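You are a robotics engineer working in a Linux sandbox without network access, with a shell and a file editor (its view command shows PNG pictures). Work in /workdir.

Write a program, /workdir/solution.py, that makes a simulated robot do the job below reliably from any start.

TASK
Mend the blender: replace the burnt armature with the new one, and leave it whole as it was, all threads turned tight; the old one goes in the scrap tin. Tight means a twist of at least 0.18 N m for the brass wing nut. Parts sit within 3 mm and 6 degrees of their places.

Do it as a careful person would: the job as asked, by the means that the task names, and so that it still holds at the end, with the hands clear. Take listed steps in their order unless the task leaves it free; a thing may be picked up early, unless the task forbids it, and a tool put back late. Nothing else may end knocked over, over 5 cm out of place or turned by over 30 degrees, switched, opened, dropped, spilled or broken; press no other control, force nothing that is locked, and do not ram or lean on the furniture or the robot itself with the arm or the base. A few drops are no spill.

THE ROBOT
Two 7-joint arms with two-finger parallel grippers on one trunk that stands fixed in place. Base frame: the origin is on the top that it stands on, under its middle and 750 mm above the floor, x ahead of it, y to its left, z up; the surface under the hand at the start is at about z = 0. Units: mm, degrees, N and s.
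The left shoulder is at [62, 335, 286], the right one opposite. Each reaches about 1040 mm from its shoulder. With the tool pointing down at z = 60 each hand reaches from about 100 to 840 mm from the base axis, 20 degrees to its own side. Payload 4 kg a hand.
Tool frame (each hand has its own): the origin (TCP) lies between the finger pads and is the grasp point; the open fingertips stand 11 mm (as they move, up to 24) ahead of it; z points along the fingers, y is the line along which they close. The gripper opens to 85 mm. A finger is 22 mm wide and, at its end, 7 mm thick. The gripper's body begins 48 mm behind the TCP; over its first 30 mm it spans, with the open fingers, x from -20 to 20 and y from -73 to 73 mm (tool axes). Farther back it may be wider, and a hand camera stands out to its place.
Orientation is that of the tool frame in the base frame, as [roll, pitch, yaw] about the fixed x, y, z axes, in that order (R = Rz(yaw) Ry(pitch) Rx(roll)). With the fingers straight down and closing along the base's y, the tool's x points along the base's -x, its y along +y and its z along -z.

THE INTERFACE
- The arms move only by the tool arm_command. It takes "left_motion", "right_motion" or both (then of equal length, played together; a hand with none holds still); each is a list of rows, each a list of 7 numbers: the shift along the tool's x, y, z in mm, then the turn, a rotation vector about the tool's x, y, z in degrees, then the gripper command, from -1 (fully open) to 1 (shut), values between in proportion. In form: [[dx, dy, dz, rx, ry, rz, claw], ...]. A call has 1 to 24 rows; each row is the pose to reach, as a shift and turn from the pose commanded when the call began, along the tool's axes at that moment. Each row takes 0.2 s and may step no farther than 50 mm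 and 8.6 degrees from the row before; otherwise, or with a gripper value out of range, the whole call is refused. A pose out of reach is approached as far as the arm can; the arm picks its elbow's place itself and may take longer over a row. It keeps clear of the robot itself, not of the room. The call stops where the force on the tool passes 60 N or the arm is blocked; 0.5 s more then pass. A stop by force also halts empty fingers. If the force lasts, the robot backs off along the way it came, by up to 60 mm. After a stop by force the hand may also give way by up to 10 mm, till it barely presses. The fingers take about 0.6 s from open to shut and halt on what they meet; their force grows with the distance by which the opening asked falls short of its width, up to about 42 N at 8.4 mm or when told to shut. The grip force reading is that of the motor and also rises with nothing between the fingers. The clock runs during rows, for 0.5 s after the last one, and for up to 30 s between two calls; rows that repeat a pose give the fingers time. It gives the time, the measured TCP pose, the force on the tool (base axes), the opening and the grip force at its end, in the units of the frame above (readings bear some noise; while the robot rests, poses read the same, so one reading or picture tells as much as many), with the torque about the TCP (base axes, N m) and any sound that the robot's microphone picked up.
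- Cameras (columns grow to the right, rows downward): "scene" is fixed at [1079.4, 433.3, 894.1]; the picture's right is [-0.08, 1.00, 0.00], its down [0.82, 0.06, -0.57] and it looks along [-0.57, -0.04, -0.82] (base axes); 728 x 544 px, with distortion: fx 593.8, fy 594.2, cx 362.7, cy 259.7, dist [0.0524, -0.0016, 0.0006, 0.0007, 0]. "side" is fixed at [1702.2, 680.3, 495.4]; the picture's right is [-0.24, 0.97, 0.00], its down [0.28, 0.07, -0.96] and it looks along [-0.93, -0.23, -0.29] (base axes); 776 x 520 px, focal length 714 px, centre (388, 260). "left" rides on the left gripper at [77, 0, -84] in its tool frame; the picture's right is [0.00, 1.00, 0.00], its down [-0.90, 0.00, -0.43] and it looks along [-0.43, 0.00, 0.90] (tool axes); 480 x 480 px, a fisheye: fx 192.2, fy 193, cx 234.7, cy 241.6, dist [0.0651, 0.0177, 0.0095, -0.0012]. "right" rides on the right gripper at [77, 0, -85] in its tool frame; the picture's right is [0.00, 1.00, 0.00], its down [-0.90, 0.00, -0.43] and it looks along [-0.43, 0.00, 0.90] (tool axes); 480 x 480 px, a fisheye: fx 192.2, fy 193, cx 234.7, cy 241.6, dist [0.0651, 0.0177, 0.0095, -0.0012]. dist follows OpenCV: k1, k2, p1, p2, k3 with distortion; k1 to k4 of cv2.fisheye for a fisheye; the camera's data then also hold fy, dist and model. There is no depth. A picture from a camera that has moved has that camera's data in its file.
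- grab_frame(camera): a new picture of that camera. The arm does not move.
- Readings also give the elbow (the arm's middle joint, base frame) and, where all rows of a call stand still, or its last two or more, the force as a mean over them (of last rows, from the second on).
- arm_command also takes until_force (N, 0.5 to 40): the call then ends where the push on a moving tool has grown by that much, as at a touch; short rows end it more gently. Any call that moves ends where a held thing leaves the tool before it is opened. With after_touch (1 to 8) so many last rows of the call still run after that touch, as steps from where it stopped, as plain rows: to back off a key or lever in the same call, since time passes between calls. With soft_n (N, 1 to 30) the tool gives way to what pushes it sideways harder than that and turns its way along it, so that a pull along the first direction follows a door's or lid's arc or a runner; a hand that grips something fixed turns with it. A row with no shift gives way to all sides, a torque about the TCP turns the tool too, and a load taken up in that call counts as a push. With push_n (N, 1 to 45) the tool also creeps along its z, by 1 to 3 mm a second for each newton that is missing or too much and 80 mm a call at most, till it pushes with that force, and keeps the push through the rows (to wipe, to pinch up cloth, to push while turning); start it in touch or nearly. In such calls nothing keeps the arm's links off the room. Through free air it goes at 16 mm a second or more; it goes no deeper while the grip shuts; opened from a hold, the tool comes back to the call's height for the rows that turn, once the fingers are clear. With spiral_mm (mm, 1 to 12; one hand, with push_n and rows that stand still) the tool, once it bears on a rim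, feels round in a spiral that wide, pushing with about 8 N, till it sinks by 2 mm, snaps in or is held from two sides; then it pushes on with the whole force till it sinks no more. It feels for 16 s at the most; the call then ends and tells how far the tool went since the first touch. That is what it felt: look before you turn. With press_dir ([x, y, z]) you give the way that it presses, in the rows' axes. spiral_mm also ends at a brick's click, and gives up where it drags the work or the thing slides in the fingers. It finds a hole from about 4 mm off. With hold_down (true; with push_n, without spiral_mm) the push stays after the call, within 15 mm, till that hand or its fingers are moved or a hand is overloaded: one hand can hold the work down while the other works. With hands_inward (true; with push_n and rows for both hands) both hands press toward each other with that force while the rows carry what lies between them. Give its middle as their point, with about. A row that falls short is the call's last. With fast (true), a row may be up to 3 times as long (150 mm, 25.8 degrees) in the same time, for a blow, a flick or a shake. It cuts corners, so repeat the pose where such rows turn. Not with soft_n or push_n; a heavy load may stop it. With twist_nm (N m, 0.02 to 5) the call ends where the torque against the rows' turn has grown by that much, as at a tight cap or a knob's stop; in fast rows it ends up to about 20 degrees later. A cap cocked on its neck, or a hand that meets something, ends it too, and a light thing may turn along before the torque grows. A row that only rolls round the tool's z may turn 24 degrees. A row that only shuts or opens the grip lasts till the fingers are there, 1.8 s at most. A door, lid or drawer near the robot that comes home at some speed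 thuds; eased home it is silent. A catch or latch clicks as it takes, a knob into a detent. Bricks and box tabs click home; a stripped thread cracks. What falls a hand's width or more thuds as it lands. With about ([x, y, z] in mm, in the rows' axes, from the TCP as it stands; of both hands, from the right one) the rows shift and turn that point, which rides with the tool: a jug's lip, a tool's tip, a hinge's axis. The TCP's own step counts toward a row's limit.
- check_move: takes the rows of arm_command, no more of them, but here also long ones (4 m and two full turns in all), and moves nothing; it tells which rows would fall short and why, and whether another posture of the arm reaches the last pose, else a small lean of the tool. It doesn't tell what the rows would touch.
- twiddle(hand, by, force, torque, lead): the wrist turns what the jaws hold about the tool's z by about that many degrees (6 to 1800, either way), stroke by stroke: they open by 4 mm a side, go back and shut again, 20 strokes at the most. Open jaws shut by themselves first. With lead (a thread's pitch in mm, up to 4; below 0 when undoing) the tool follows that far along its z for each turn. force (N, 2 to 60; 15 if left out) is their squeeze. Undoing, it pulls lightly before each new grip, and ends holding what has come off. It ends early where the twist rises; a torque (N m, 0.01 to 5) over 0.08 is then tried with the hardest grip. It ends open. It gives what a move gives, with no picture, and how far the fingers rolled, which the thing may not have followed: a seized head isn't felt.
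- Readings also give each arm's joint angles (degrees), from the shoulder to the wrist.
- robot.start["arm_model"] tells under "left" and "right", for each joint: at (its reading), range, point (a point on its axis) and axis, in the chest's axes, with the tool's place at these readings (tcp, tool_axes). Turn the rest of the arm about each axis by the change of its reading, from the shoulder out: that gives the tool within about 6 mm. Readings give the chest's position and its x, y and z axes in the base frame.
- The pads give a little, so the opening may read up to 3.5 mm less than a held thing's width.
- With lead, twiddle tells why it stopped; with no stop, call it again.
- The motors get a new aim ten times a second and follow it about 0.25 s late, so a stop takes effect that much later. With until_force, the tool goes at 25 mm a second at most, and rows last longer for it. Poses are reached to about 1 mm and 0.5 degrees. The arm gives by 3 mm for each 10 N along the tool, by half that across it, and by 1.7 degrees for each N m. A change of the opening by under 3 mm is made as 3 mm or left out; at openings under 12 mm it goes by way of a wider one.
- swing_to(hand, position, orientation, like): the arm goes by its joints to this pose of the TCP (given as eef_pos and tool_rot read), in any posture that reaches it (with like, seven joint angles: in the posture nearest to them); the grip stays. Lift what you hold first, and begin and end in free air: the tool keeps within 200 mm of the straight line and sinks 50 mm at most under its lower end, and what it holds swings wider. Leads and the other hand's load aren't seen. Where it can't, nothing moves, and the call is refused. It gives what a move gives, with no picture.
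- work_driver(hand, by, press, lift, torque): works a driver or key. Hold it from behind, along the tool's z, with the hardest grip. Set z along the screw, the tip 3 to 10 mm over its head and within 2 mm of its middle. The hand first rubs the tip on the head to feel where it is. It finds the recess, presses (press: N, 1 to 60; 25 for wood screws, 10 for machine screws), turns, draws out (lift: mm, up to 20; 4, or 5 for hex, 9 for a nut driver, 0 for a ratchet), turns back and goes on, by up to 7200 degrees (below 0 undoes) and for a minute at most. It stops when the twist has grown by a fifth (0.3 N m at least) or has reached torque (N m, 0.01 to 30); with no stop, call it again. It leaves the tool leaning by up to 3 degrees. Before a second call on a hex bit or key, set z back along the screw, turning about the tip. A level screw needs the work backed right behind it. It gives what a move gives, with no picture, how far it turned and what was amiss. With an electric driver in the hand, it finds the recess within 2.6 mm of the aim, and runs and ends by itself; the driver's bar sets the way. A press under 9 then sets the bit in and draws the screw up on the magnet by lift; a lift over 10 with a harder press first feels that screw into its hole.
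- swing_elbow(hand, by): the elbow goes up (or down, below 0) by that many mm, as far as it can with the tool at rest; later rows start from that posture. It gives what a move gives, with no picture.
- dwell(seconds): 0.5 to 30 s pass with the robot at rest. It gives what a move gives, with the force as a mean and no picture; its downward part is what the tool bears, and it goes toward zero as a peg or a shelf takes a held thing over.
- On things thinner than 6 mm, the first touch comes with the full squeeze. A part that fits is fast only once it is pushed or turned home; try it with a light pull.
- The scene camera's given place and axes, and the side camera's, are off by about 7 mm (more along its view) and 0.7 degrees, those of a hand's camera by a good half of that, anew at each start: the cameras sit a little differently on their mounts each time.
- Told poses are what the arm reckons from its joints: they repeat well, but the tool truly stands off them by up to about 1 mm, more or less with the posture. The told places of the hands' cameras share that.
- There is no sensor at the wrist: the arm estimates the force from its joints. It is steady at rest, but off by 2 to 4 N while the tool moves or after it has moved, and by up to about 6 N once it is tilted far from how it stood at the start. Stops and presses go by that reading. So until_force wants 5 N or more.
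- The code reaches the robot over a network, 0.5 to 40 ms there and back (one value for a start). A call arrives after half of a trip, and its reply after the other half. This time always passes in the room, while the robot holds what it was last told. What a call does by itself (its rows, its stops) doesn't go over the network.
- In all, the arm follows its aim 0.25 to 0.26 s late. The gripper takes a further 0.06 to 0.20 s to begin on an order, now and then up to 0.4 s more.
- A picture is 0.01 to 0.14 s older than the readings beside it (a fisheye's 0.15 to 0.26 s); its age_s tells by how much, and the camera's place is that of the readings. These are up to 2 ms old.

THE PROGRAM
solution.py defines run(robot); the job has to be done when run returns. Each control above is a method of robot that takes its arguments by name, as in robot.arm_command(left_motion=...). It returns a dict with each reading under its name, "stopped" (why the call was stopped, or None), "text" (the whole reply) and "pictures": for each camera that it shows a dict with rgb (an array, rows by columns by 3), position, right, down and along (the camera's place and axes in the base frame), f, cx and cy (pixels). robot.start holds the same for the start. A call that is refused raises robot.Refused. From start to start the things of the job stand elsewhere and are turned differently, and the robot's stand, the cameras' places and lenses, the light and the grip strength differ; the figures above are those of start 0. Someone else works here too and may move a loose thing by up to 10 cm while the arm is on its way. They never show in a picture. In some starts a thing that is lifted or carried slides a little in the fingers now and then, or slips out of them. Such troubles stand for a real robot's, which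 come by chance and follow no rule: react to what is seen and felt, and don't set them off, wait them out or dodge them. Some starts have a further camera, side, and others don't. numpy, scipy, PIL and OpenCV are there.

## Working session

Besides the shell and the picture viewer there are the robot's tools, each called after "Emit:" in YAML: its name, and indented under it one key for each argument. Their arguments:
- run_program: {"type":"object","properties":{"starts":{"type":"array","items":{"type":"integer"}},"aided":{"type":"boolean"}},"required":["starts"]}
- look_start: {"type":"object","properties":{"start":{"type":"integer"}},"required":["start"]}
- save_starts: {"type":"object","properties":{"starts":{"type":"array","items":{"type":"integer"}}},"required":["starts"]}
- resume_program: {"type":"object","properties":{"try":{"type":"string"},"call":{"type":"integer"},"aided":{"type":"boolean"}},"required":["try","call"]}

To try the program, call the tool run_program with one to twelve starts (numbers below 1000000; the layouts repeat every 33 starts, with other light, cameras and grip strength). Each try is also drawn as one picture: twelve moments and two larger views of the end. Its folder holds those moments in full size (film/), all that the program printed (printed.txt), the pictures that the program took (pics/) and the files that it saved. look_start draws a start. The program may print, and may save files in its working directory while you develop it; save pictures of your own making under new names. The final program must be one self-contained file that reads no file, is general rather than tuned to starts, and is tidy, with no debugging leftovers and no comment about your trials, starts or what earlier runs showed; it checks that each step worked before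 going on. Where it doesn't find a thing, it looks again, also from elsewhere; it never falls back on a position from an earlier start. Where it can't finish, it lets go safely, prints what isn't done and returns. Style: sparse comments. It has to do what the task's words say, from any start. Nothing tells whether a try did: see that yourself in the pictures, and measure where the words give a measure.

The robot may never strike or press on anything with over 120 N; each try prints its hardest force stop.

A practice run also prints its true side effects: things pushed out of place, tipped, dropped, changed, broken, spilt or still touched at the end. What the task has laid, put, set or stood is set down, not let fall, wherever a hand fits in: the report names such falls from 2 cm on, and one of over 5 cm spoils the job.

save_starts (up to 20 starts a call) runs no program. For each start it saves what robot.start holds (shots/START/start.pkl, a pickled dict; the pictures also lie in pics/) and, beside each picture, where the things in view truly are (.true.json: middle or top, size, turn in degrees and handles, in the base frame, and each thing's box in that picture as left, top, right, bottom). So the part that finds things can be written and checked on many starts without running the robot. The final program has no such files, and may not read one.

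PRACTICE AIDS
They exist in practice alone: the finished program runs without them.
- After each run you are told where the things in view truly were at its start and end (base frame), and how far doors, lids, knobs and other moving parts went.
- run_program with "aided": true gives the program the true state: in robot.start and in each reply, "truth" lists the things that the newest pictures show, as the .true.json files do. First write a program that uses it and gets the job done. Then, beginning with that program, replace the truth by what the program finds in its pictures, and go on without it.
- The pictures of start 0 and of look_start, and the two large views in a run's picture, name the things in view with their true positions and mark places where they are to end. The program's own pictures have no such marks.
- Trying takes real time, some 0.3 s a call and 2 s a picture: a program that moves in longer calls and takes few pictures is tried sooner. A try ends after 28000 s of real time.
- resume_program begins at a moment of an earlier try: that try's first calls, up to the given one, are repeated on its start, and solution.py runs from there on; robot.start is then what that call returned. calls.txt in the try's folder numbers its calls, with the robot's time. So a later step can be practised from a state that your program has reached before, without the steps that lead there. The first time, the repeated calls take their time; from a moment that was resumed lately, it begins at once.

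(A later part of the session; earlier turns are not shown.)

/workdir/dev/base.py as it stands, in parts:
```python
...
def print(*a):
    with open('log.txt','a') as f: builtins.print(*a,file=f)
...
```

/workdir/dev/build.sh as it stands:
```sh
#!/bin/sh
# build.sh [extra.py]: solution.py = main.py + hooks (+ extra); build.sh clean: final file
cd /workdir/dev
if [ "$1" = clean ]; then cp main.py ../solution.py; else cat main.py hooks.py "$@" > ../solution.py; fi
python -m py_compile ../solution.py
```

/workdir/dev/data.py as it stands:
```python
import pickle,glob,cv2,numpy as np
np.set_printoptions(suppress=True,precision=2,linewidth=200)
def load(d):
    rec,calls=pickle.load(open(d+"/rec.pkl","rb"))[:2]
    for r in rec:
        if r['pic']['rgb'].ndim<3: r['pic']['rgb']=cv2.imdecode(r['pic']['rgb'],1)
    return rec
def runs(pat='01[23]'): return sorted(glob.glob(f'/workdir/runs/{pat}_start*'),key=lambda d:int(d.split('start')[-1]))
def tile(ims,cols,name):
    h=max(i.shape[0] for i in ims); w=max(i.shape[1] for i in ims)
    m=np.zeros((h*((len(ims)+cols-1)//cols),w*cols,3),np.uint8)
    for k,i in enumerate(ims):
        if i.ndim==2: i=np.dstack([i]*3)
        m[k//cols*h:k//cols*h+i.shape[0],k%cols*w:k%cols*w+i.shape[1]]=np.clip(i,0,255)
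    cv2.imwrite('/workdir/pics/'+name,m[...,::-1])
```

Emit:
run_program:
  starts: [1024,1025,1026,1027,1028,1029,1030,1031,1032,1033,1034,1035]

```text
start 1024: the program ran to its end; ended at 1095 s after 589 calls; force stops 0; side effects: none; picture: runs/035_start1024/film.png
truly, at the start (base frame, mm): new armature middle [322.0, 375.0, 78.0], turned 33.0 degrees; cream cooling fan middle [595.0, 494.0, 106.0], turned 45.0 degrees; top bracket middle [595.0, 494.0, 108.0], turned 45.0 degrees; red water slinger middle [595.0, 494.0, 138.0], turned 45.0 degrees; black jar coupler middle [595.0, 494.0, 155.0], turned 45.0 degrees; brass wing nut middle [571.0, 470.0, 132.0], turned 45.0 degrees; brass wing nut middle [619.0, 518.0, 132.0], turned 45.0 degrees; burnt armature middle [595.0, 494.0, 90.0], turned 45.0 degrees; mixer tray top [771.0, 657.0, 4.0], turned 45.0 degrees; blender motor frame middle [595.0, 494.0, 69.0], turned 45.0 degrees; blender leaflet middle [417.0, 726.0, 133.0], turned 42.0 degrees; wooden armature block middle [322.0, 375.0, 12.0], turned 33.0 degrees; scrap tin middle [771.0, 657.0, 40.0], turned 45.0 degrees
truly, at the end (base frame, mm): new armature middle [595.0, 495.0, 90.0], turned 33.0 degrees; cream cooling fan middle [595.0, 495.0, 106.0], turned 48.0 degrees; top bracket middle [595.0, 495.0, 108.0], turned 45.0 degrees; red water slinger middle [595.0, 495.0, 138.0], turned 45.0 degrees; black jar coupler middle [595.0, 496.0, 155.0], turned 45.0 degrees; brass wing nut middle [570.0, 471.0, 132.0], turned 40.0 degrees; brass wing nut middle [619.0, 519.0, 132.0], turned -137.0 degrees; burnt armature middle [748.0, 654.0, 55.0], turned 36.0 degrees; mixer tray top [770.0, 657.0, 4.0], turned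 46.0 degrees; blender motor frame middle [594.0, 495.0, 69.0], turned 45.0 degrees; blender leaflet middle [417.0, 726.0, 133.0], turned 42.0 degrees; scrap tin middle [770.0, 657.0, 40.0], turned 46.0 degrees; wooden armature block middle [321.0, 375.0, 12.0], turned 33.0 degrees
The blender is mended.

start 1025: the program ran to its end; ended at 1046 s after 557 calls; force stops 0; side effects: none; picture: runs/035_start1025/film.png
truly, at the start (base frame, mm): new armature middle [550.0, 286.0, 78.0], turned 78.0 degrees; cream cooling fan middle [595.0, 494.0, 106.0], turned 45.0 degrees; top bracket middle [595.0, 494.0, 108.0], turned 45.0 degrees; red water slinger middle [595.0, 494.0, 138.0], turned 45.0 degrees; black jar coupler middle [595.0, 494.0, 155.0], turned 45.0 degrees; brass wing nut middle [571.0, 470.0, 132.0], turned 45.0 degrees; brass wing nut middle [619.0, 518.0, 132.0], turned 45.0 degrees; burnt armature middle [595.0, 494.0, 90.0], turned 45.0 degrees; mixer tray top [771.0, 657.0, 4.0], turned 45.0 degrees; blender motor frame middle [595.0, 494.0, 69.0], turned 45.0 degrees
truly, at the end (base frame, mm): new armature middle [595.0, 495.0, 90.0], turned 78.0 degrees; cream cooling fan middle [595.0, 495.0, 106.0], turned 46.0 degrees; top bracket middle [595.0, 495.0, 108.0], turned 45.0 degrees; red water slinger middle [595.0, 495.0, 138.0], turned 45.0 degrees; black jar coupler middle [596.0, 496.0, 155.0], turned 45.0 degrees; brass wing nut middle [571.0, 471.0, 132.0], turned 57.0 degrees; brass wing nut middle [619.0, 519.0, 132.0], turned 51.0 degrees; burnt armature middle [748.0, 654.0, 54.0], turned 41.0 degrees; mixer tray top [770.0, 656.0, 4.0], turned 47.0 degrees; blender motor frame middle [595.0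, 495.0, 69.0], turned 45.0 degrees; wooden armature block middle [550.0, 286.0, 12.0], turned 78.0 degrees; scrap tin middle [770.0, 656.0, 40.0], turned 47.0 degrees; blender leaflet middle [440.0, 801.0, 133.0], turned 58.0 degrees
The blender is mended.

start 1026: the program ran to its end; ended at 1037 s after 561 calls; force stops 0; side effects: none; picture: runs/035_start1026/film.png
truly, at the start (base frame, mm): new armature middle [417.0, 331.0, 78.0], turned 9.0 degrees; cream cooling fan middle [595.0, 494.0, 106.0], turned 45.0 degrees; top bracket middle [595.0, 494.0, 108.0], turned 45.0 degrees; red water slinger middle [595.0, 494.0, 138.0], turned 45.0 degrees; black jar coupler middle [595.0, 494.0, 155.0], turned 45.0 degrees; brass wing nut middle [571.0, 470.0, 132.0], turned 45.0 degrees; brass wing nut middle [619.0, 518.0, 132.0], turned 45.0 degrees; burnt armature middle [595.0, 494.0, 90.0], turned 45.0 degrees; mixer tray top [771.0, 657.0, 4.0], turned 45.0 degrees; wooden armature block middle [417.0, 331.0, 12.0], turned 9.0 degrees
truly, at the end (base frame, mm): new armature middle [595.0, 495.0, 90.0], turned 9.0 degrees; cream cooling fan middle [595.0, 495.0, 106.0], turned 45.0 degrees; top bracket middle [595.0, 495.0, 108.0], turned 45.0 degrees; red water slinger middle [595.0, 495.0, 138.0], turned 55.0 degrees; black jar coupler middle [596.0, 495.0, 155.0], turned 45.0 degrees; brass wing nut middle [571.0, 470.0, 132.0], turned -122.0 degrees; brass wing nut middle [619.0, 518.0, 132.0], turned 51.0 degrees; burnt armature middle [753.0, 652.0, 52.0], turned 51.0 degrees; mixer tray top [770.0, 657.0, 4.0], turned 46.0 degrees; blender motor frame middle [595.0, 494.0, 69.0], turned 45.0 degrees; scrap tin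 middle [770.0, 657.0, 40.0], turned 46.0 degrees; wooden armature block middle [417.0, 331.0, 12.0], turned 9.0 degrees; blender leaflet middle [426.0, 771.0, 133.0], turned 44.0 degrees
The blender is mended.

start 1027: the program ran to its end; ended at 1106 s after 601 calls; force stops 0; side effects: none; picture: runs/035_start1027/film.png
truly, at the start (base frame, mm): new armature middle [455.0, 280.0, 78.0], turned 85.0 degrees; cream cooling fan middle [595.0, 494.0, 106.0], turned 45.0 degrees; top bracket middle [595.0, 494.0, 108.0], turned 45.0 degrees; red water slinger middle [595.0, 494.0, 138.0], turned 45.0 degrees; black jar coupler middle [595.0, 494.0, 155.0], turned 45.0 degrees; brass wing nut middle [571.0, 470.0, 132.0], turned 45.0 degrees; brass wing nut middle [619.0, 518.0, 132.0], turned 45.0 degrees; burnt armature middle [595.0, 494.0, 90.0], turned 45.0 degrees; mixer tray top [771.0, 657.0, 4.0], turned 45.0 degrees; blender leaflet middle [525.0, 721.0, 133.0], turned 37.0 degrees; blender motor frame middle [595.0, 494.0, 69.0], turned 45.0 degrees; wooden armature block middle [455.0, 280.0, 12.0], turned 85.0 degrees; scrap tin middle [771.0, 657.0, 40.0], turned 45.0 degrees
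truly, at the end (base frame, mm): new armature middle [586.0, 503.0, 90.0], turned 92.0 degrees; cream cooling fan middle [586.0, 503.0, 106.0], turned 54.0 degrees; top bracket middle [586.0, 503.0, 108.0], turned 53.0 degrees; red water slinger middle [586.0, 503.0, 138.0], turned 53.0 degrees; black jar coupler middle [587.0, 504.0, 155.0], turned 53.0 degrees; brass wing nut middle [565.0, 476.0, 132.0], turned 60.0 degrees; brass wing nut middle [606.0, 530.0, 132.0], turned -122.0 degrees; burnt armature middle [751.0, 657.0, 53.0], turned 61.0 degrees; mixer tray top [771.0, 656.0, 4.0], turned 46.0 degrees; blender motor frame middle [585.0, 503.0, 69.0], turned 53.0 degrees; blender leaflet middle [525.0, 721.0, 133.0], turned 37.0 degrees; scrap tin middle [771.0, 656.0, 40.0], turned 46.0 degrees; wooden armature block middle [455.0, 280.0, 12.0], turned 85.0 degrees
The blender is mended.

start 1028: the program ran to its end; ended at 1076 s after 570 calls; force stops 0; side effects: none; picture: runs/035_start1028/film.png
truly, at the start (base frame, mm): new armature middle [370.0, 333.0, 78.0], turned 63.0 degrees; cream cooling fan middle [595.0, 494.0, 106.0], turned 45.0 degrees; top bracket middle [595.0, 494.0, 108.0], turned 45.0 degrees; red water slinger middle [595.0, 494.0, 138.0], turned 45.0 degrees; black jar coupler middle [595.0, 494.0, 155.0], turned 45.0 degrees; brass wing nut middle [571.0, 470.0, 132.0], turned 45.0 degrees; brass wing nut middle [619.0, 518.0, 132.0], turned 45.0 degrees; burnt armature middle [595.0, 494.0, 90.0], turned 45.0 degrees; mixer tray top [771.0, 657.0, 4.0], turned 45.0 degrees; blender leaflet middle [434.0, 728.0, 133.0], turned 46.0 degrees; blender motor frame middle [595.0, 494.0, 69.0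], turned 45.0 degrees; wooden armature block middle [370.0, 333.0, 12.0], turned 63.0 degrees
truly, at the end (base frame, mm): new armature middle [595.0, 495.0, 90.0], turned 62.0 degrees; cream cooling fan middle [595.0, 494.0, 106.0], turned 52.0 degrees; top bracket middle [594.0, 495.0, 108.0], turned 45.0 degrees; red water slinger middle [595.0, 495.0, 138.0], turned 51.0 degrees; black jar coupler middle [595.0, 495.0, 155.0], turned 45.0 degrees; brass wing nut middle [570.0, 471.0, 132.0], turned 52.0 degrees; brass wing nut middle [618.0, 519.0, 132.0], turned 58.0 degrees; burnt armature middle [757.0, 651.0, 51.0], turned 56.0 degrees; mixer tray top [771.0, 657.0, 4.0], turned 45.0 degrees; blender motor frame middle [594.0, 495.0, 69.0], turned 45.0 degrees; blender leaflet middle [434.0, 728.0, 133.0], turned 46.0 degrees; scrap tin middle [771.0, 657.0, 40.0], turned 45.0 degrees; wooden armature block middle [368.0, 333.0, 12.0], turned 63.0 degrees
The blender is mended.

start 1029: the program ran to its end; ended at 1013 s after 541 calls; force stops 0; side effects: none; picture: runs/035_start1029/film.png
truly, at the start (base frame, mm): new armature middle [464.0, 343.0, 78.0], turned 74.0 degrees; cream cooling fan middle [595.0, 494.0, 106.0], turned 45.0 degrees; top bracket middle [595.0, 494.0, 108.0], turned 45.0 degrees; red water slinger middle [595.0, 494.0, 138.0], turned 45.0 degrees; black jar coupler middle [595.0, 494.0, 155.0], turned 45.0 degrees; brass wing nut middle [571.0, 470.0, 132.0], turned 45.0 degrees; brass wing nut middle [619.0, 518.0, 132.0], turned 45.0 degrees; burnt armature middle [595.0, 494.0, 90.0], turned 45.0 degrees; mixer tray top [771.0, 657.0, 4.0], turned 45.0 degrees; blender leaflet middle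 [368.0, 605.0, 133.0], turned 59.0 degrees; blender motor frame middle [595.0, 494.0, 69.0], turned 45.0 degrees; wooden armature block middle [464.0, 343.0, 12.0], turned 74.0 degrees
truly, at the end (base frame, mm): new armature middle [595.0, 495.0, 90.0], turned 75.0 degrees; cream cooling fan middle [595.0, 495.0, 106.0], turned 48.0 degrees; top bracket middle [595.0, 495.0, 108.0], turned 45.0 degrees; red water slinger middle [595.0, 495.0, 138.0], turned 44.0 degrees; black jar coupler middle [596.0, 495.0, 155.0], turned 45.0 degrees; brass wing nut middle [571.0, 470.0, 132.0], turned 51.0 degrees; brass wing nut middle [619.0, 518.0, 132.0], turned 43.0 degrees; burnt armature middle [748.0, 660.0, 53.0], turned 57.0 degrees; mixer tray top [766.0, 658.0, 4.0], turned 43.0 degrees; blender motor frame middle [595.0, 494.0, 69.0], turned 45.0 degrees; blender leaflet middle [368.0, 605.0, 133.0], turned 59.0 degrees; wooden armature block middle [464.0, 343.0, 12.0], turned 74.0 degrees; scrap tin middle [766.0, 658.0, 40.0], turned 43.0 degrees
The blender is mended.

start 1030: the program ran to its end; ended at 1279 s after 662 calls; force stops 0; side effects: none; picture: runs/035_start1030/film.png
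truly, at the start (base frame, mm): new armature middle [428.0, 310.0, 78.0], turned 58.0 degrees; cream cooling fan middle [595.0, 494.0, 106.0], turned 45.0 degrees; top bracket middle [595.0, 494.0, 108.0], turned 45.0 degrees; red water slinger middle [595.0, 494.0, 138.0], turned 45.0 degrees; black jar coupler middle [595.0, 494.0, 155.0], turned 45.0 degrees; brass wing nut middle [571.0, 470.0, 132.0], turned 45.0 degrees; brass wing nut middle [619.0, 518.0, 132.0], turned 45.0 degrees; burnt armature middle [595.0, 494.0, 90.0], turned 45.0 degrees; mixer tray top [771.0, 657.0, 4.0], turned 45.0 degrees; blender leaflet middle [437.0, 699.0, 133.0], turned 49.0 degrees; blender motor frame middle [595.0, 494.0, 69.0], turned 45.0 degrees; wooden armature block middle [428.0, 310.0, 12.0], turned 58.0 degrees
truly, at the end (base frame, mm): new armature middle [595.0, 495.0, 90.0], turned 57.0 degrees; cream cooling fan middle [595.0, 495.0, 106.0], turned 45.0 degrees; top bracket middle [595.0, 495.0, 108.0], turned 45.0 degrees; red water slinger middle [595.0, 495.0, 138.0], turned -158.0 degrees; black jar coupler middle [596.0, 495.0, 155.0], turned 45.0 degrees; brass wing nut middle [571.0, 471.0, 132.0], turned 52.0 degrees; brass wing nut middle [619.0, 519.0, 132.0], turned 53.0 degrees; burnt armature middle [750.0, 653.0, 53.0], turned 57.0 degrees; mixer tray top [770.0, 657.0, 4.0], turned 46.0 degrees; blender motor frame middle [595.0, 495.0, 69.0], turned 45.0 degrees; blender leaflet middle [437.0, 699.0, 133.0], turned 49.0 degrees; scrap tin middle [770.0, 657.0, 40.0], turned 46.0 degrees; wooden armature block middle [428.0, 310.0, 12.0], turned 58.0 degrees
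The blender is mended.

start 1031: the program ran to its end; ended at 1012 s after 540 calls; force stops 0; side effects: none; picture: runs/035_start1031/film.png
truly, at the start (base frame, mm): new armature middle [409.0, 376.0, 78.0], turned 58.0 degrees; cream cooling fan middle [595.0, 494.0, 106.0], turned 45.0 degrees; top bracket middle [595.0, 494.0, 108.0], turned 45.0 degrees; red water slinger middle [595.0, 494.0, 138.0], turned 45.0 degrees; black jar coupler middle [595.0, 494.0, 155.0], turned 45.0 degrees; brass wing nut middle [571.0, 470.0, 132.0], turned 45.0 degrees; brass wing nut middle [619.0, 518.0, 132.0], turned 45.0 degrees; burnt armature middle [595.0, 494.0, 90.0], turned 45.0 degrees; mixer tray top [771.0, 657.0, 4.0], turned 45.0 degrees; blender motor frame middle [595.0, 494.0, 69.0], turned 45.0 degrees; wooden armature block middle [409.0, 376.0, 12.0], turned 58.0 degrees; blender leaflet middle [456.0, 741.0, 133.0], turned 25.0 degrees; scrap tin middle [771.0, 657.0, 40.0], turned 45.0 degrees
truly, at the end (base frame, mm): new armature middle [596.0, 495.0, 90.0], turned 57.0 degrees; cream cooling fan middle [596.0, 495.0, 106.0], turned 45.0 degrees; top bracket middle [595.0, 495.0, 108.0], turned 45.0 degrees; red water slinger middle [595.0, 495.0, 138.0], turned 45.0 degrees; black jar coupler middle [596.0, 495.0, 155.0], turned 45.0 degrees; brass wing nut middle [571.0, 470.0, 132.0], turned 53.0 degrees; brass wing nut middle [619.0, 518.0, 132.0], turned 61.0 degrees; burnt armature middle [749.0, 653.0, 54.0], turned 79.0 degrees; mixer tray top [769.0, 656.0, 4.0], turned 47.0 degrees; blender motor frame middle [595.0, 494.0, 69.0], turned 45.0 degrees; blender leaflet middle [456.0, 741.0, 133.0],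 turned 25.0 degrees; scrap tin middle [769.0, 656.0, 40.0], turned 47.0 degrees; wooden armature block middle [409.0, 376.0, 12.0], turned 58.0 degrees
The blender is mended.

start 1032: the program ran to its end; ended at 1476 s after 741 calls; force stops 0; side effects: none; picture: runs/035_start1032/film.png
truly, at the start (base frame, mm): new armature middle [459.0, 257.0, 78.0], turned 31.0 degrees; cream cooling fan middle [595.0, 494.0, 106.0], turned 45.0 degrees; top bracket middle [595.0, 494.0, 108.0], turned 45.0 degrees; red water slinger middle [595.0, 494.0, 138.0], turned 45.0 degrees; black jar coupler middle [595.0, 494.0, 155.0], turned 45.0 degrees; brass wing nut middle [571.0, 470.0, 132.0], turned 45.0 degrees; brass wing nut middle [619.0, 518.0, 132.0], turned 45.0 degrees; burnt armature middle [595.0, 494.0, 90.0], turned 45.0 degrees; mixer tray top [771.0, 657.0, 4.0], turned 45.0 degrees; wooden armature block middle [459.0, 257.0, 12.0], turned 31.0 degrees; blender leaflet middle [465.0, 698.0, 133.0], turned 55.0 degrees; blender motor frame middle [595.0, 494.0, 69.0], turned 45.0 degrees
truly, at the end (base frame, mm): new armature middle [595.0, 495.0, 90.0], turned 34.0 degrees; cream cooling fan middle [595.0, 495.0, 106.0], turned 44.0 degrees; top bracket middle [595.0, 495.0, 108.0], turned -135.0 degrees; red water slinger middle [595.0, 495.0, 138.0], turned 113.0 degrees; black jar coupler middle [596.0, 495.0, 155.0], turned 46.0 degrees; brass wing nut middle [571.0, 470.0, 132.0], turned 61.0 degrees; brass wing nut middle [619.0, 518.0, 132.0], turned -125.0 degrees; burnt armature middle [745.0, 653.0, 55.0], turned 41.0 degrees; mixer tray top [769.0, 656.0, 4.0], turned 47.0 degrees; blender motor frame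 middle [595.0, 494.0, 69.0], turned 45.0 degrees; blender leaflet middle [465.0, 698.0, 133.0], turned 55.0 degrees; scrap tin middle [769.0, 656.0, 40.0], turned 47.0 degrees; wooden armature block middle [458.0, 257.0, 12.0], turned 31.0 degrees
The blender is mended.

start 1033: the program ran to its end; ended at 1246 s after 616 calls; force stops 0; side effects: none; picture: runs/035_start1033/film.png
truly, at the start (base frame, mm): new armature middle [471.0, 243.0, 78.0], turned 60.0 degrees; cream cooling fan middle [595.0, 494.0, 106.0], turned 45.0 degrees; top bracket middle [595.0, 494.0, 108.0], turned 45.0 degrees; red water slinger middle [595.0, 494.0, 138.0], turned 45.0 degrees; black jar coupler middle [595.0, 494.0, 155.0], turned 45.0 degrees; brass wing nut middle [571.0, 470.0, 132.0], turned 45.0 degrees; brass wing nut middle [619.0, 518.0, 132.0], turned 45.0 degrees; burnt armature middle [595.0, 494.0, 90.0], turned 45.0 degrees; mixer tray top [771.0, 657.0, 4.0], turned 45.0 degrees; blender leaflet middle [430.0, 780.0, 133.0], turned 52.0 degrees; blender motor frame middle [595.0, 494.0, 69.0], turned 45.0 degrees; wooden armature block middle [471.0, 243.0, 12.0], turned 60.0 degrees
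truly, at the end (base frame, mm): new armature middle [596.0, 495.0, 90.0], turned 58.0 degrees; cream cooling fan middle [596.0, 495.0, 106.0], turned 44.0 degrees; top bracket middle [596.0, 495.0, 108.0], turned 45.0 degrees; red water slinger middle [596.0, 495.0, 138.0], turned 45.0 degrees; black jar coupler middle [596.0, 495.0, 155.0], turned 45.0 degrees; brass wing nut middle [571.0, 470.0, 132.0], turned 51.0 degrees; brass wing nut middle [619.0, 518.0, 132.0], turned 48.0 degrees; burnt armature middle [746.0, 654.0, 55.0], turned 61.0 degrees; mixer tray top [770.0, 656.0, 4.0], turned 47.0 degrees; blender motor frame middle [595.0, 494.0, 69.0], turned 45.0 degrees; scrap tin middle [770.0, 656.0, 40.0], turned 47.0 degrees; blender leaflet middle [430.0, 780.0, 133.0], turned 52.0 degrees; wooden armature block middle [471.0, 243.0, 12.0], turned 60.0 degrees
The blender is mended.

start 1034: the program ran to its end; ended at 1005 s after 529 calls; force stops 0; side effects: none; picture: runs/035_start1034/film.png
truly, at the start (base frame, mm): new armature middle [414.0, 367.0, 78.0], turned 25.0 degrees; cream cooling fan middle [595.0, 494.0, 106.0], turned 45.0 degrees; top bracket middle [595.0, 494.0, 108.0], turned 45.0 degrees; red water slinger middle [595.0, 494.0, 138.0], turned 45.0 degrees; black jar coupler middle [595.0, 494.0, 155.0], turned 45.0 degrees; brass wing nut middle [571.0, 470.0, 132.0], turned 45.0 degrees; brass wing nut middle [619.0, 518.0, 132.0], turned 45.0 degrees; burnt armature middle [595.0, 494.0, 90.0], turned 45.0 degrees; mixer tray top [771.0, 657.0, 4.0], turned 45.0 degrees; blender leaflet middle [431.0, 683.0, 133.0], turned 49.0 degrees; wooden armature block middle [414.0, 367.0, 12.0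], turned 25.0 degrees; blender motor frame middle [595.0, 494.0, 69.0], turned 45.0 degrees
truly, at the end (base frame, mm): new armature middle [595.0, 495.0, 90.0], turned 25.0 degrees; cream cooling fan middle [595.0, 495.0, 106.0], turned 45.0 degrees; top bracket middle [595.0, 495.0, 108.0], turned 45.0 degrees; red water slinger middle [595.0, 495.0, 138.0], turned 45.0 degrees; black jar coupler middle [596.0, 495.0, 155.0], turned 45.0 degrees; brass wing nut middle [571.0, 470.0, 132.0], turned 61.0 degrees; brass wing nut middle [619.0, 519.0, 132.0], turned 61.0 degrees; burnt armature middle [747.0, 658.0, 54.0], turned 58.0 degrees; mixer tray top [768.0, 657.0, 4.0], turned 45.0 degrees; blender motor frame middle [595.0, 494.0, 69.0], turned 45.0 degrees; blender leaflet middle [431.0, 683.0, 133.0], turned 49.0 degrees; scrap tin middle [768.0, 657.0, 40.0], turned 45.0 degrees; wooden armature block middle [413.0, 368.0, 12.0], turned 25.0 degrees
The blender is mended.

start 1035: the program ran to its end; ended at 1020 s after 533 calls; force stops 0; side effects: none; picture: runs/035_start1035/film.png
truly, at the start (base frame, mm): new armature middle [425.0, 360.0, 78.0], turned 69.0 degrees; cream cooling fan middle [595.0, 494.0, 106.0], turned 45.0 degrees; top bracket middle [595.0, 494.0, 108.0], turned 45.0 degrees; red water slinger middle [595.0, 494.0, 138.0], turned 45.0 degrees; black jar coupler middle [595.0, 494.0, 155.0], turned 45.0 degrees; brass wing nut middle [571.0, 470.0, 132.0], turned 45.0 degrees; brass wing nut middle [619.0, 518.0, 132.0], turned 45.0 degrees; burnt armature middle [595.0, 494.0, 90.0], turned 45.0 degrees; mixer tray top [771.0, 657.0, 4.0], turned 45.0 degrees; blender leaflet middle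 [434.0, 691.0, 133.0], turned 30.0 degrees; wooden armature block middle [425.0, 360.0, 12.0], turned 69.0 degrees; blender motor frame middle [595.0, 494.0, 69.0], turned 45.0 degrees
truly, at the end (base frame, mm): new armature middle [595.0, 495.0, 90.0], turned 69.0 degrees; cream cooling fan middle [595.0, 495.0, 106.0], turned 50.0 degrees; top bracket middle [594.0, 495.0, 108.0], turned 44.0 degrees; red water slinger middle [595.0, 495.0, 138.0], turned 44.0 degrees; black jar coupler middle [595.0, 495.0, 155.0], turned 46.0 degrees; brass wing nut middle [570.0, 471.0, 132.0], turned 50.0 degrees; brass wing nut middle [619.0, 519.0, 132.0], turned 53.0 degrees; burnt armature middle [757.0, 650.0, 50.0], turned 58.0 degrees; mixer tray top [770.0, 656.0, 4.0], turned 46.0 degrees; blender motor frame middle [595.0, 495.0, 69.0], turned 45.0 degrees; blender leaflet middle [434.0, 691.0, 133.0], turned 30.0 degrees; scrap tin middle [770.0, 656.0, 40.0], turned 46.0 degrees; wooden armature block middle [425.0, 360.0, 12.0], turned 69.0 degrees
The blender is mended.
```

```bash
cd /workdir; cd runs; awk '{$1="";$2="";$3=""; print}' 035_start1027/calls.txt | sort | uniq -c | sort -rn | head -8 | cut -c1-150; ls 035_start1027/pics | wc -l; ls 035_start1027/pics | tail -4; cat 035_start1027/pics/$(ls 035_start1027/pics | grep json | tail -1) | cut -c1-400
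```

```text
    506    arm_command
     71    grab_frame
     20    swing_to
      4    swing_elbow
150
638_left.json
638_left.png
641_left.json
641_left.png
{"position": [631.7, 564.7, 284.7], "right": [0.8005, -0.5993, -0.0018], "down": [-0.5401, -0.7228, 0.431], "along": [-0.2596, -0.344, -0.9024], "f": 192.2, "cx": 234.7, "cy": 241.6, "fy": 193.0, "dist": [0.0651, 0.0177, 0.0095, -0.0012], "model": "fisheye", "age_s": 0.2}
```

```bash
cd /workdir/dev && cat > t56.py <<'E'
import json,glob,sys,numpy as np
for d in sorted(glob.glob(f'/workdir/runs/{sys.argv[1]}_start*')):
    ev=[]
    for f in sorted(glob.glob(d+'/pics/*_left.json'))[11:]:
        p=json.load(open(f))['position']; n=f.split('/')[-1][:3]; z=p[2]-84.5
        k='SLIP' if abs(z-260)<2 else 'find' if abs(z-240)<2 else 'motor' if abs(z-340)<2 else None
        if k: ev.append(f'{k}@{n}')
    print(d[-4:],*ev)
E
python t56.py 035
```

```text
1024 find@360
1025 find@547
1026 SLIP@169 find@174
1027 motor@265 motor@268 motor@271 motor@274 motor@277
1028 find@558
1029
1030
1031
1032 SLIP@268 SLIP@277 SLIP@288 find@311 find@348 find@488 find@521 find@708 find@738
1033 SLIP@267 find@309 find@345
1034
1035
```

```bash
cd /workdir/dev && cat > t56.py <<'E'
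import json,glob,sys,numpy as np
for d in sorted(glob.glob(f'/workdir/runs/{sys.argv[1]}_start*')):
    ev=[]; F=sorted(glob.glob(d+'/pics/*_left.json')); P=np.array([json.load(open(f))['position'] for f in F]); off=np.median(P[2:6,2])-340
    for f,p in list(zip(F,P))[11:]:
        n=f.split('/')[-1][:3]; z=p[2]-off
        k='SLIP' if abs(z-260)<1.5 else 'find' if abs(z-240)<1.5 else 'motor' if abs(z-340)<1.5 else None
        if k: ev.append(f'{k}@{n}')
    print(d[-4:],*ev)
E
python t56.py 035; python - <<'E'
from data import *
F=sorted(glob.glob('/workdir/runs/035_start1027/pics/*_left.png')); k=[i for i,f in enumerate(F) if '/265_' in f][0]
print([f.split('/')[-1] for f in F[k-5:k]])
tile([cv2.resize(cv2.imread(f)[90:350,105:365,::-1],None,fx=1,fy=1) for f in F[k-5:k]],5,'a.png')
E
```

```text
1024 find@360
1025 find@547
1026 SLIP@169 find@174
1027 motor@265 motor@268 motor@271 motor@274 motor@277
1028 find@558
1029
1030 SLIP@079 find@085 find@127 find@168 find@205
1031
1032 SLIP@268 find@311 find@348 find@488 find@521 find@708 find@738
1033 SLIP@267 find@309 find@345
1034
1035
['184_left.png', '246_left.png', '250_left.png', '252_left.png', '261_left.png']
```

View /workdir/pics/a.png

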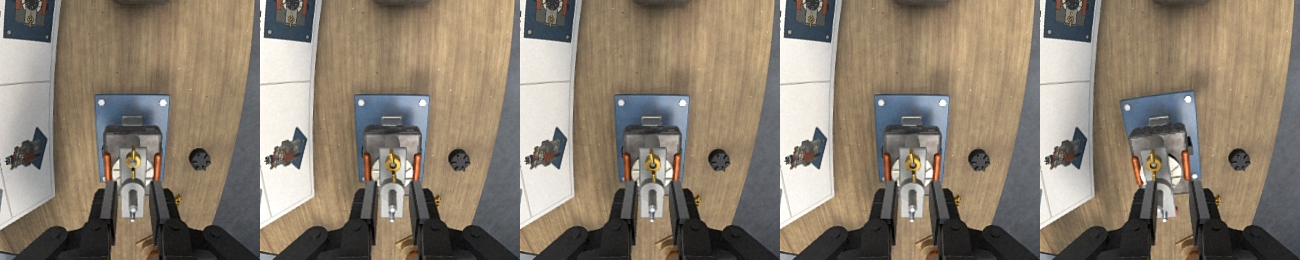

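```bash
cd /workdir; sed -n '234,262p' runs/035_start1027/calls.txt | awk '{printf "%s:%.1f:%s  ",$1,$2-p,substr($4,1,4); p=$2}'; echo; sed -n '291,312p' runs/035_start1027/calls.txt | awk '{printf "%s:%.1f:%s  ",$1,$2-p,substr($4,1,4); p=$2}'; cat > solution.py <<'E'
def run(robot):
    s=robot.start
    print({k:s.get(k) for k in ('left_eef_pos','left_tool_rot','left_ft_force','left_wrist_torque','left_opening','left_grasp_force','stopped')})
E
```

```text
234:437.9:arm_  235:0.0:grab  236:3.2:arm_  237:0.9:arm_  238:0.1:grab  239:2.8:arm_  240:1.0:arm_  241:0.0:grab  242:3.2:arm_  243:1.0:arm_  244:0.0:grab  245:3.4:arm_  246:0.9:arm_  247:0.1:grab  248:3.4:arm_  249:0.9:arm_  250:0.1:grab  251:5.0:arm_  252:1.0:arm_  253:0.0:grab  254:1.0:arm_  255:0.0:grab  256:4.4:arm_  257:1.6:arm_  258:1.1:arm_  259:3.0:arm_  260:0.9:arm_  261:1.3:arm_  262:1.9:arm_  
291:524.2:arm_  292:1.0:arm_  293:0.7:swin  294:3.8:arm_  295:0.9:arm_  296:0.0:grab  297:3.6:arm_  298:1.4:arm_  299:2.7:arm_  300:3.0:arm_  301:0.9:arm_  302:0.1:grab  303:1.5:arm_  304:2.2:arm_  305:0.9:arm_  306:0.0:grab  307:2.6:arm_  308:1.5:arm_  309:1.0:arm_  310:0.7:swin  311:4.0:arm_  312:0.9:arm_  
```

```bash
cd /workdir && python - <<'E'
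import glob
L=[l.split() for l in open('runs/035_start1027/calls.txt')]
G=[int(l[0]) for l in L if l[3]=='grab_frame']
F=[f.split('/')[-1][:3] for f in sorted(glob.glob('runs/035_start1027/pics/*_left.png'))][1:]
m=dict(zip(F,G)); print({k:m[k] for k in ('184','246','250','252','261','265')})
print(*[f"{L[i][0]}:{float(L[i][1])-float(L[i-1][1]):.1f}{'' if L[i][3]=='arm_command' else L[i][3][0]}" for i in range(m['184'],m['265'])])
E
```

```text
{'184': 153, '246': 208, '250': 212, '252': 214, '261': 223, '265': 226}
154:4.3 155:1.8 156:1.2 157:2.9 158:4.1 159:1.8 160:0.9 161:2.9 162:4.2 163:1.7 164:1.2 165:2.9 166:4.2 167:1.7 168:1.0 169:2.9 170:4.2 171:1.8 172:1.1 173:3.0 174:4.2 175:1.8 176:0.9 177:2.9 178:4.3 179:1.7 180:1.0 181:2.9 182:4.3 183:1.5 184:1.0 185:2.9 186:4.2 187:1.6 188:1.1 189:3.0 190:4.2 191:1.5 192:1.0 193:2.9 194:4.2 195:1.6 196:1.0 197:2.9 198:4.0 199:1.6 200:0.9 201:3.1 202:1.3 203:1.6 204:1.8 205:0.7 206:1.6 207:0.9 208:0.1g 209:0.8 210:1.1 211:0.9 212:0.1g 213:1.0 214:0.0g 215:3.9 216:1.6 217:1.1 218:2.5 219:1.2 220:0.8s 221:2.2 222:0.9 223:0.1g 224:3.6 225:0.9 226:0.0g
```

```bash
cd /workdir && grep -B8 -A2 "= unscrew True" runs/032_start1016/log.txt | sed 's/  */ /g; s/arm_c //' | cut -c1-110 | tail -11; for d in runs/032_*; do awk '/> unscrew/{n=0} /\. #/{n++} /= unscrew/{printf "%d ",n}' $d/log.txt; done
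```

```text
 379.5 . #194 [619.1 519.3 155.5] y-292 F [ 0.4 -1.3 1.6] Tz 0.0 w 12.7 g28 
 382.4 . #195 [618.6 518.1 156.2] y-112 F [-1.9 -1. 0. ] Tz 0.13 w 12.7 g28 
 386.4 . #196 [618.6 519.4 173.7] y-292 F [-0.1 0.8 -0.2] Tz -0.05 w 22.0 g0 
 387.9 . #197 [618.6 518.9 155.8] y-292 F [-0.9 1. 1.3] Tz 0.08 w 22.0 g0 
 389.0 . #198 [618.8 518.9 156. ] y-292 F [0.2 0.4 1.2] Tz 0.07 w 12.7 g28 
 391.9 . #199 [619.4 518.6 162.2] y-112 F [-1.7 -1. 2.5] Tz -0.01 w 12.7 g28 
 392.6 . #200 [619.2 518.6 162.2] y-112 F [-3.4 -1.9 7.2] Tz 0.0 w 12.7 g28 
 394.3 . #201 [619.5 518.5 162.4] y-112 F [-2.3 -0.6 2.4] Tz 0.0 w 12.7 g21 
 394.3 = unscrew True
 396.2 . #202 [618.8 519. 200.4] y-112 F [-0.5 1.2 -0.3] Tz 0.0 w 12.7 g22 
 396.2 = lift_off True
55 54 55 54 55 54 55 54 55 54 55 54 57 54 55 54 55 54 55 54 55 54 55 54 
```

Emit:
resume_program:
  try: "035_start1027"
  call: 203

```text
start 1027: the program ran to its end; ended at 398 s after 0 calls; force stops 0; side effects: none; picture: runs/036_start1027/film.png
truly, at the start (base frame, mm): new armature middle [455.0, 280.0, 78.0], turned 85.0 degrees; cream cooling fan middle [595.0, 494.0, 106.0], turned 45.0 degrees; top bracket middle [595.0, 494.0, 108.0], turned 45.0 degrees; red water slinger middle [595.0, 494.0, 138.0], turned 45.0 degrees; black jar coupler middle [595.0, 494.0, 155.0], turned 45.0 degrees; brass wing nut middle [571.0, 470.0, 132.0], turned 45.0 degrees; brass wing nut middle [619.0, 518.0, 132.0], turned 45.0 degrees; burnt armature middle [595.0, 494.0, 90.0], turned 45.0 degrees; mixer tray top [771.0, 657.0, 4.0], turned 45.0 degrees; blender leaflet middle [525.0, 721.0, 133.0], turned 37.0 degrees; blender motor frame middle [595.0, 494.0, 69.0], turned 45.0 degrees; wooden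 armature block middle [455.0, 280.0, 12.0], turned 85.0 degrees; scrap tin middle [771.0, 657.0, 40.0], turned 45.0 degrees
truly, at the end (base frame, mm): new armature middle [455.0, 280.0, 78.0], turned 85.0 degrees; cream cooling fan middle [595.0, 494.0, 106.0], turned 45.0 degrees; top bracket middle [595.0, 494.0, 108.0], turned 45.0 degrees; red water slinger middle [495.0, 394.0, 5.0], turned -45.0 degrees; black jar coupler middle [655.0, 395.0, 12.0], turned -45.0 degrees; brass wing nut middle [575.0, 350.0, 8.0], turned 47.0 degrees; brass wing nut middle [619.0, 518.0, 138.0], turned 52.0 degrees; burnt armature middle [595.0, 494.0, 90.0], turned 45.0 degrees; mixer tray top [771.0, 657.0, 4.0], turned 45.0 degrees; blender motor frame middle [595.0, 494.0, 69.0], turned 45.0 degrees; blender leaflet middle [525.0, 721.0, 133.0], turned 37.0 degrees; scrap tin middle [771.0, 657.0, 40.0], turned 45.0 degrees; wooden armature block middle [455.0, 280.0, 12.0], turned 85.0 degrees; brown bottle fuse middle [860.0, 774.0, 25.0], turned 45.0 degrees; green bottle fuse middle [902.0, 731.0, 25.0], turned 45.0 degrees; grey bottle fuse middle [945.0, 689.0, 25.0], turned 45.0 degrees
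{'left_eef_pos': [618.8, 518.7, 162.6], 'left_tool_rot': [-179.8, -0.2, 67.1], 'left_ft_force': [2.0, -1.4, -2.2], 'left_wrist_torque': [0.11, 0.32, 0.06], 'left_opening': 10.9, 'left_grasp_force': 0.1, 'stopped': None}
```

Emit:
resume_program:
  try: "035_start1027"
  call: 218

```text
start 1027: the program ran to its end; ended at 416 s after 0 calls; force stops 0; side effects: mixer nut is still touched; picture: runs/037_start1027/film.png
truly, at the start (base frame, mm): new armature middle [455.0, 280.0, 78.0], turned 85.0 degrees; cream cooling fan middle [595.0, 494.0, 106.0], turned 45.0 degrees; top bracket middle [595.0, 494.0, 108.0], turned 45.0 degrees; red water slinger middle [595.0, 494.0, 138.0], turned 45.0 degrees; black jar coupler middle [595.0, 494.0, 155.0], turned 45.0 degrees; brass wing nut middle [571.0, 470.0, 132.0], turned 45.0 degrees; brass wing nut middle [619.0, 518.0, 132.0], turned 45.0 degrees; burnt armature middle [595.0, 494.0, 90.0], turned 45.0 degrees; mixer tray top [771.0, 657.0, 4.0], turned 45.0 degrees; blender leaflet middle [525.0, 721.0, 133.0], turned 37.0 degrees; blender motor frame middle [595.0, 494.0, 69.0], turned 45.0 degrees; wooden armature block middle [455.0, 280.0, 12.0], turned 85.0 degrees; scrap tin middle [771.0, 657.0, 40.0], turned 45.0 degrees
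truly, at the end (base frame, mm): new armature middle [455.0, 280.0, 78.0], turned 85.0 degrees; cream cooling fan middle [585.0, 503.0, 106.0], turned 53.0 degrees; top bracket middle [585.0, 503.0, 108.0], turned 53.0 degrees; red water slinger middle [495.0, 394.0, 5.0], turned -45.0 degrees; black jar coupler middle [655.0, 395.0, 12.0], turned -45.0 degrees; brass wing nut middle [575.0, 350.0, 8.0], turned 47.0 degrees; brass wing nut middle [606.0, 530.0, 138.0], turned 35.0 degrees; burnt armature middle [585.0, 503.0, 90.0], turned 53.0 degrees; mixer tray top [771.0, 657.0, 4.0], turned 45.0 degrees; blender motor frame middle [585.0, 503.0, 69.0], turned 53.0 degrees; blender leaflet middle [525.0, 721.0, 133.0], turned 37.0 degrees; scrap tin middle [771.0, 657.0, 40.0], turned 45.0 degrees; wooden armature block middle [455.0, 280.0, 12.0], turned 85.0 degrees; brown bottle fuse middle [860.0, 774.0, 25.0], turned 45.0 degrees; green bottle fuse middle [902.0, 731.0, 25.0], turned 45.0 degrees; grey bottle fuse middle [945.0, 689.0, 25.0], turned 45.0 degrees
{'left_eef_pos': [622.8, 519.9, 159.9], 'left_tool_rot': [179.6, -0.7, 8.7], 'left_ft_force': [3.0, -2.1, -1.4], 'left_wrist_torque': [0.0, 0.23, -0.1], 'left_opening': 3.2, 'left_grasp_force': 0.0, 'stopped': 'stopped in row 6 (left hand): the held thing left the tool; the commanded pose is now the measured one'}
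```

```bash
cd /workdir/dev && ./build.sh clean && cd .. && cmp solution.py runs/035_start1024/solution.py && echo same; wc -l solution.py; grep -n "def unscrew" -A70 solution.py
```

```text
same
1366 solution.py
1175:    def unscrew(self, nut):
1176-        """Turns the nut up its stud, near the top with a light pull; a loose one is first only pulled."""
1177-        arm, yaw = self.arm, None
1178-        for stroke in range(24):
1179-            low, high = self.stroke()
1180-            if yaw is None:
1181-                wings = self.wings(nut)
1182-                if wings is None:
1183-                    return False
1184-                yaw = nearest(wings + WING_LEAD, low + 70, 180)
1185-            if not self.regrip(nut, yaw):
1186-                yaw = None
1187-                continue
1188-            at, before = arm.aim.at, arm.position[2]
1189-            end = yaw if nut.loose and not stroke else high
1190-            gain = PITCH * (end - yaw) / 360
1191-            pull = 4 if nut.lift > THREAD - 0.8 else gain
1192-            turned = arm.go(at=at + pull * UP, yaw=end, spin=20, hold=1)
1193-            nut.lift, nut.yaw = min(nut.lift + gain, THREAD), end - WING_LEAD
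1194-            if turned and arm.position[2] - before > 2.2:
1195-                arm.go(at=at + gain * UP)
1196-                return self.grip(nut)
1197-            yaw = low if turned and end == high else None
1198-        return False
1199-
1200-    def scrap(self, part):
1201-        """Leans the armature into a corner of the tin, which is too short for it to lie in."""
1202-        arm = self.arm
1203-        for _ in range(4):
1204-            corner, yaw, lean, rest = self.plan_scrap(part)
1205-            self.travel(rest - 10 * heading(corner), yaw, rest[2] + 85, lean)
1206-            if self.tin_stands():
1207-                arm.go(at=rest + 10 * UP - 5 * heading(corner), step=5, until_force=12)
1208-                if self.tin_stands():
1209-                    arm.go(at=at_height(arm.aim.at, rest[2] - 8), step=2, until_force=8)
1210-                    if arm.position[2] < rest[2] + 16:
1211-                        arm.load = None
1212-                        back = -tool_axes(yaw, lean)[:, 2]
1213-                        arm.play([dict(opening=14), dict(opening=30, hold=2), dict(at=arm.aim.at + 60 * back, step=10)])
1214-                        return self.check_scrapped()
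1215-            arm.go(at=at_height(arm.aim.at, rest[2] + 85), step=10)
1216-            self.find_tin()
1217-        raise Stuck('the burnt armature does not go into the tin')
1218-
1219-    def plan_scrap(self, part):
1220-        home = bearing(SHOULDER - self.tin.place)
1221-        heights = widened(self.heights(part), 5)
1222-        corners = [nearest(self.tin.yaw + 45 + 90 * k, home, 360) for k in range(4)]
1223-        for corner in sorted(corners, key=lambda corner: abs(corner - home)):
1224-            lean = leaning(corner, 32)
1225-            yaw = nearest(corner + 45, self.arm.middle(self.tin.place), 90)
1226-            axes = tool_axes(yaw, lean)
1227-            rest = self.tin.place - 14 * heading(corner) + TIN_FLOOR * UP - ARMATURE.grip * axes[:, 2]
1228-            if in_reach(rest + 85 * UP, axes) and self.bench.clearance(heights, rest, axes, ARMATURE.opening) > -15:
1229-                return corner, yaw, lean, rest
1230-        raise Stuck('the hand cannot get at the tin')
1231-
1232-    def tin_stands(self):
1233-        seen = self.look().locate(TIN, self.tin.place, 25, 1)
1234-        return seen.score > 0.4 and apart(seen.place, self.tin.place) < 9
1235-
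1236-    def check_scrapped(self):
1237-        """The dark armature has to hide the middle of the tin's bright floor."""
1238-        for yaw in self.arm.middle(self.tin.place) + np.array([0, 45]):
1239-            view = self.look_from(self.tin.place + 85 * heading(yaw), yaw, HOVER_Z)
1240-            floor = view.locate(TIN, self.tin.place, 15, 1).place + TIN_FLOOR * UP
1241-            if view.sample(dark, grid(floor, 12, 1))[0].mean() > 0.3:
1242-                return
1243-        raise Stuck('the burnt armature is not in the tin')
1244-
1245-    # Putting together
```

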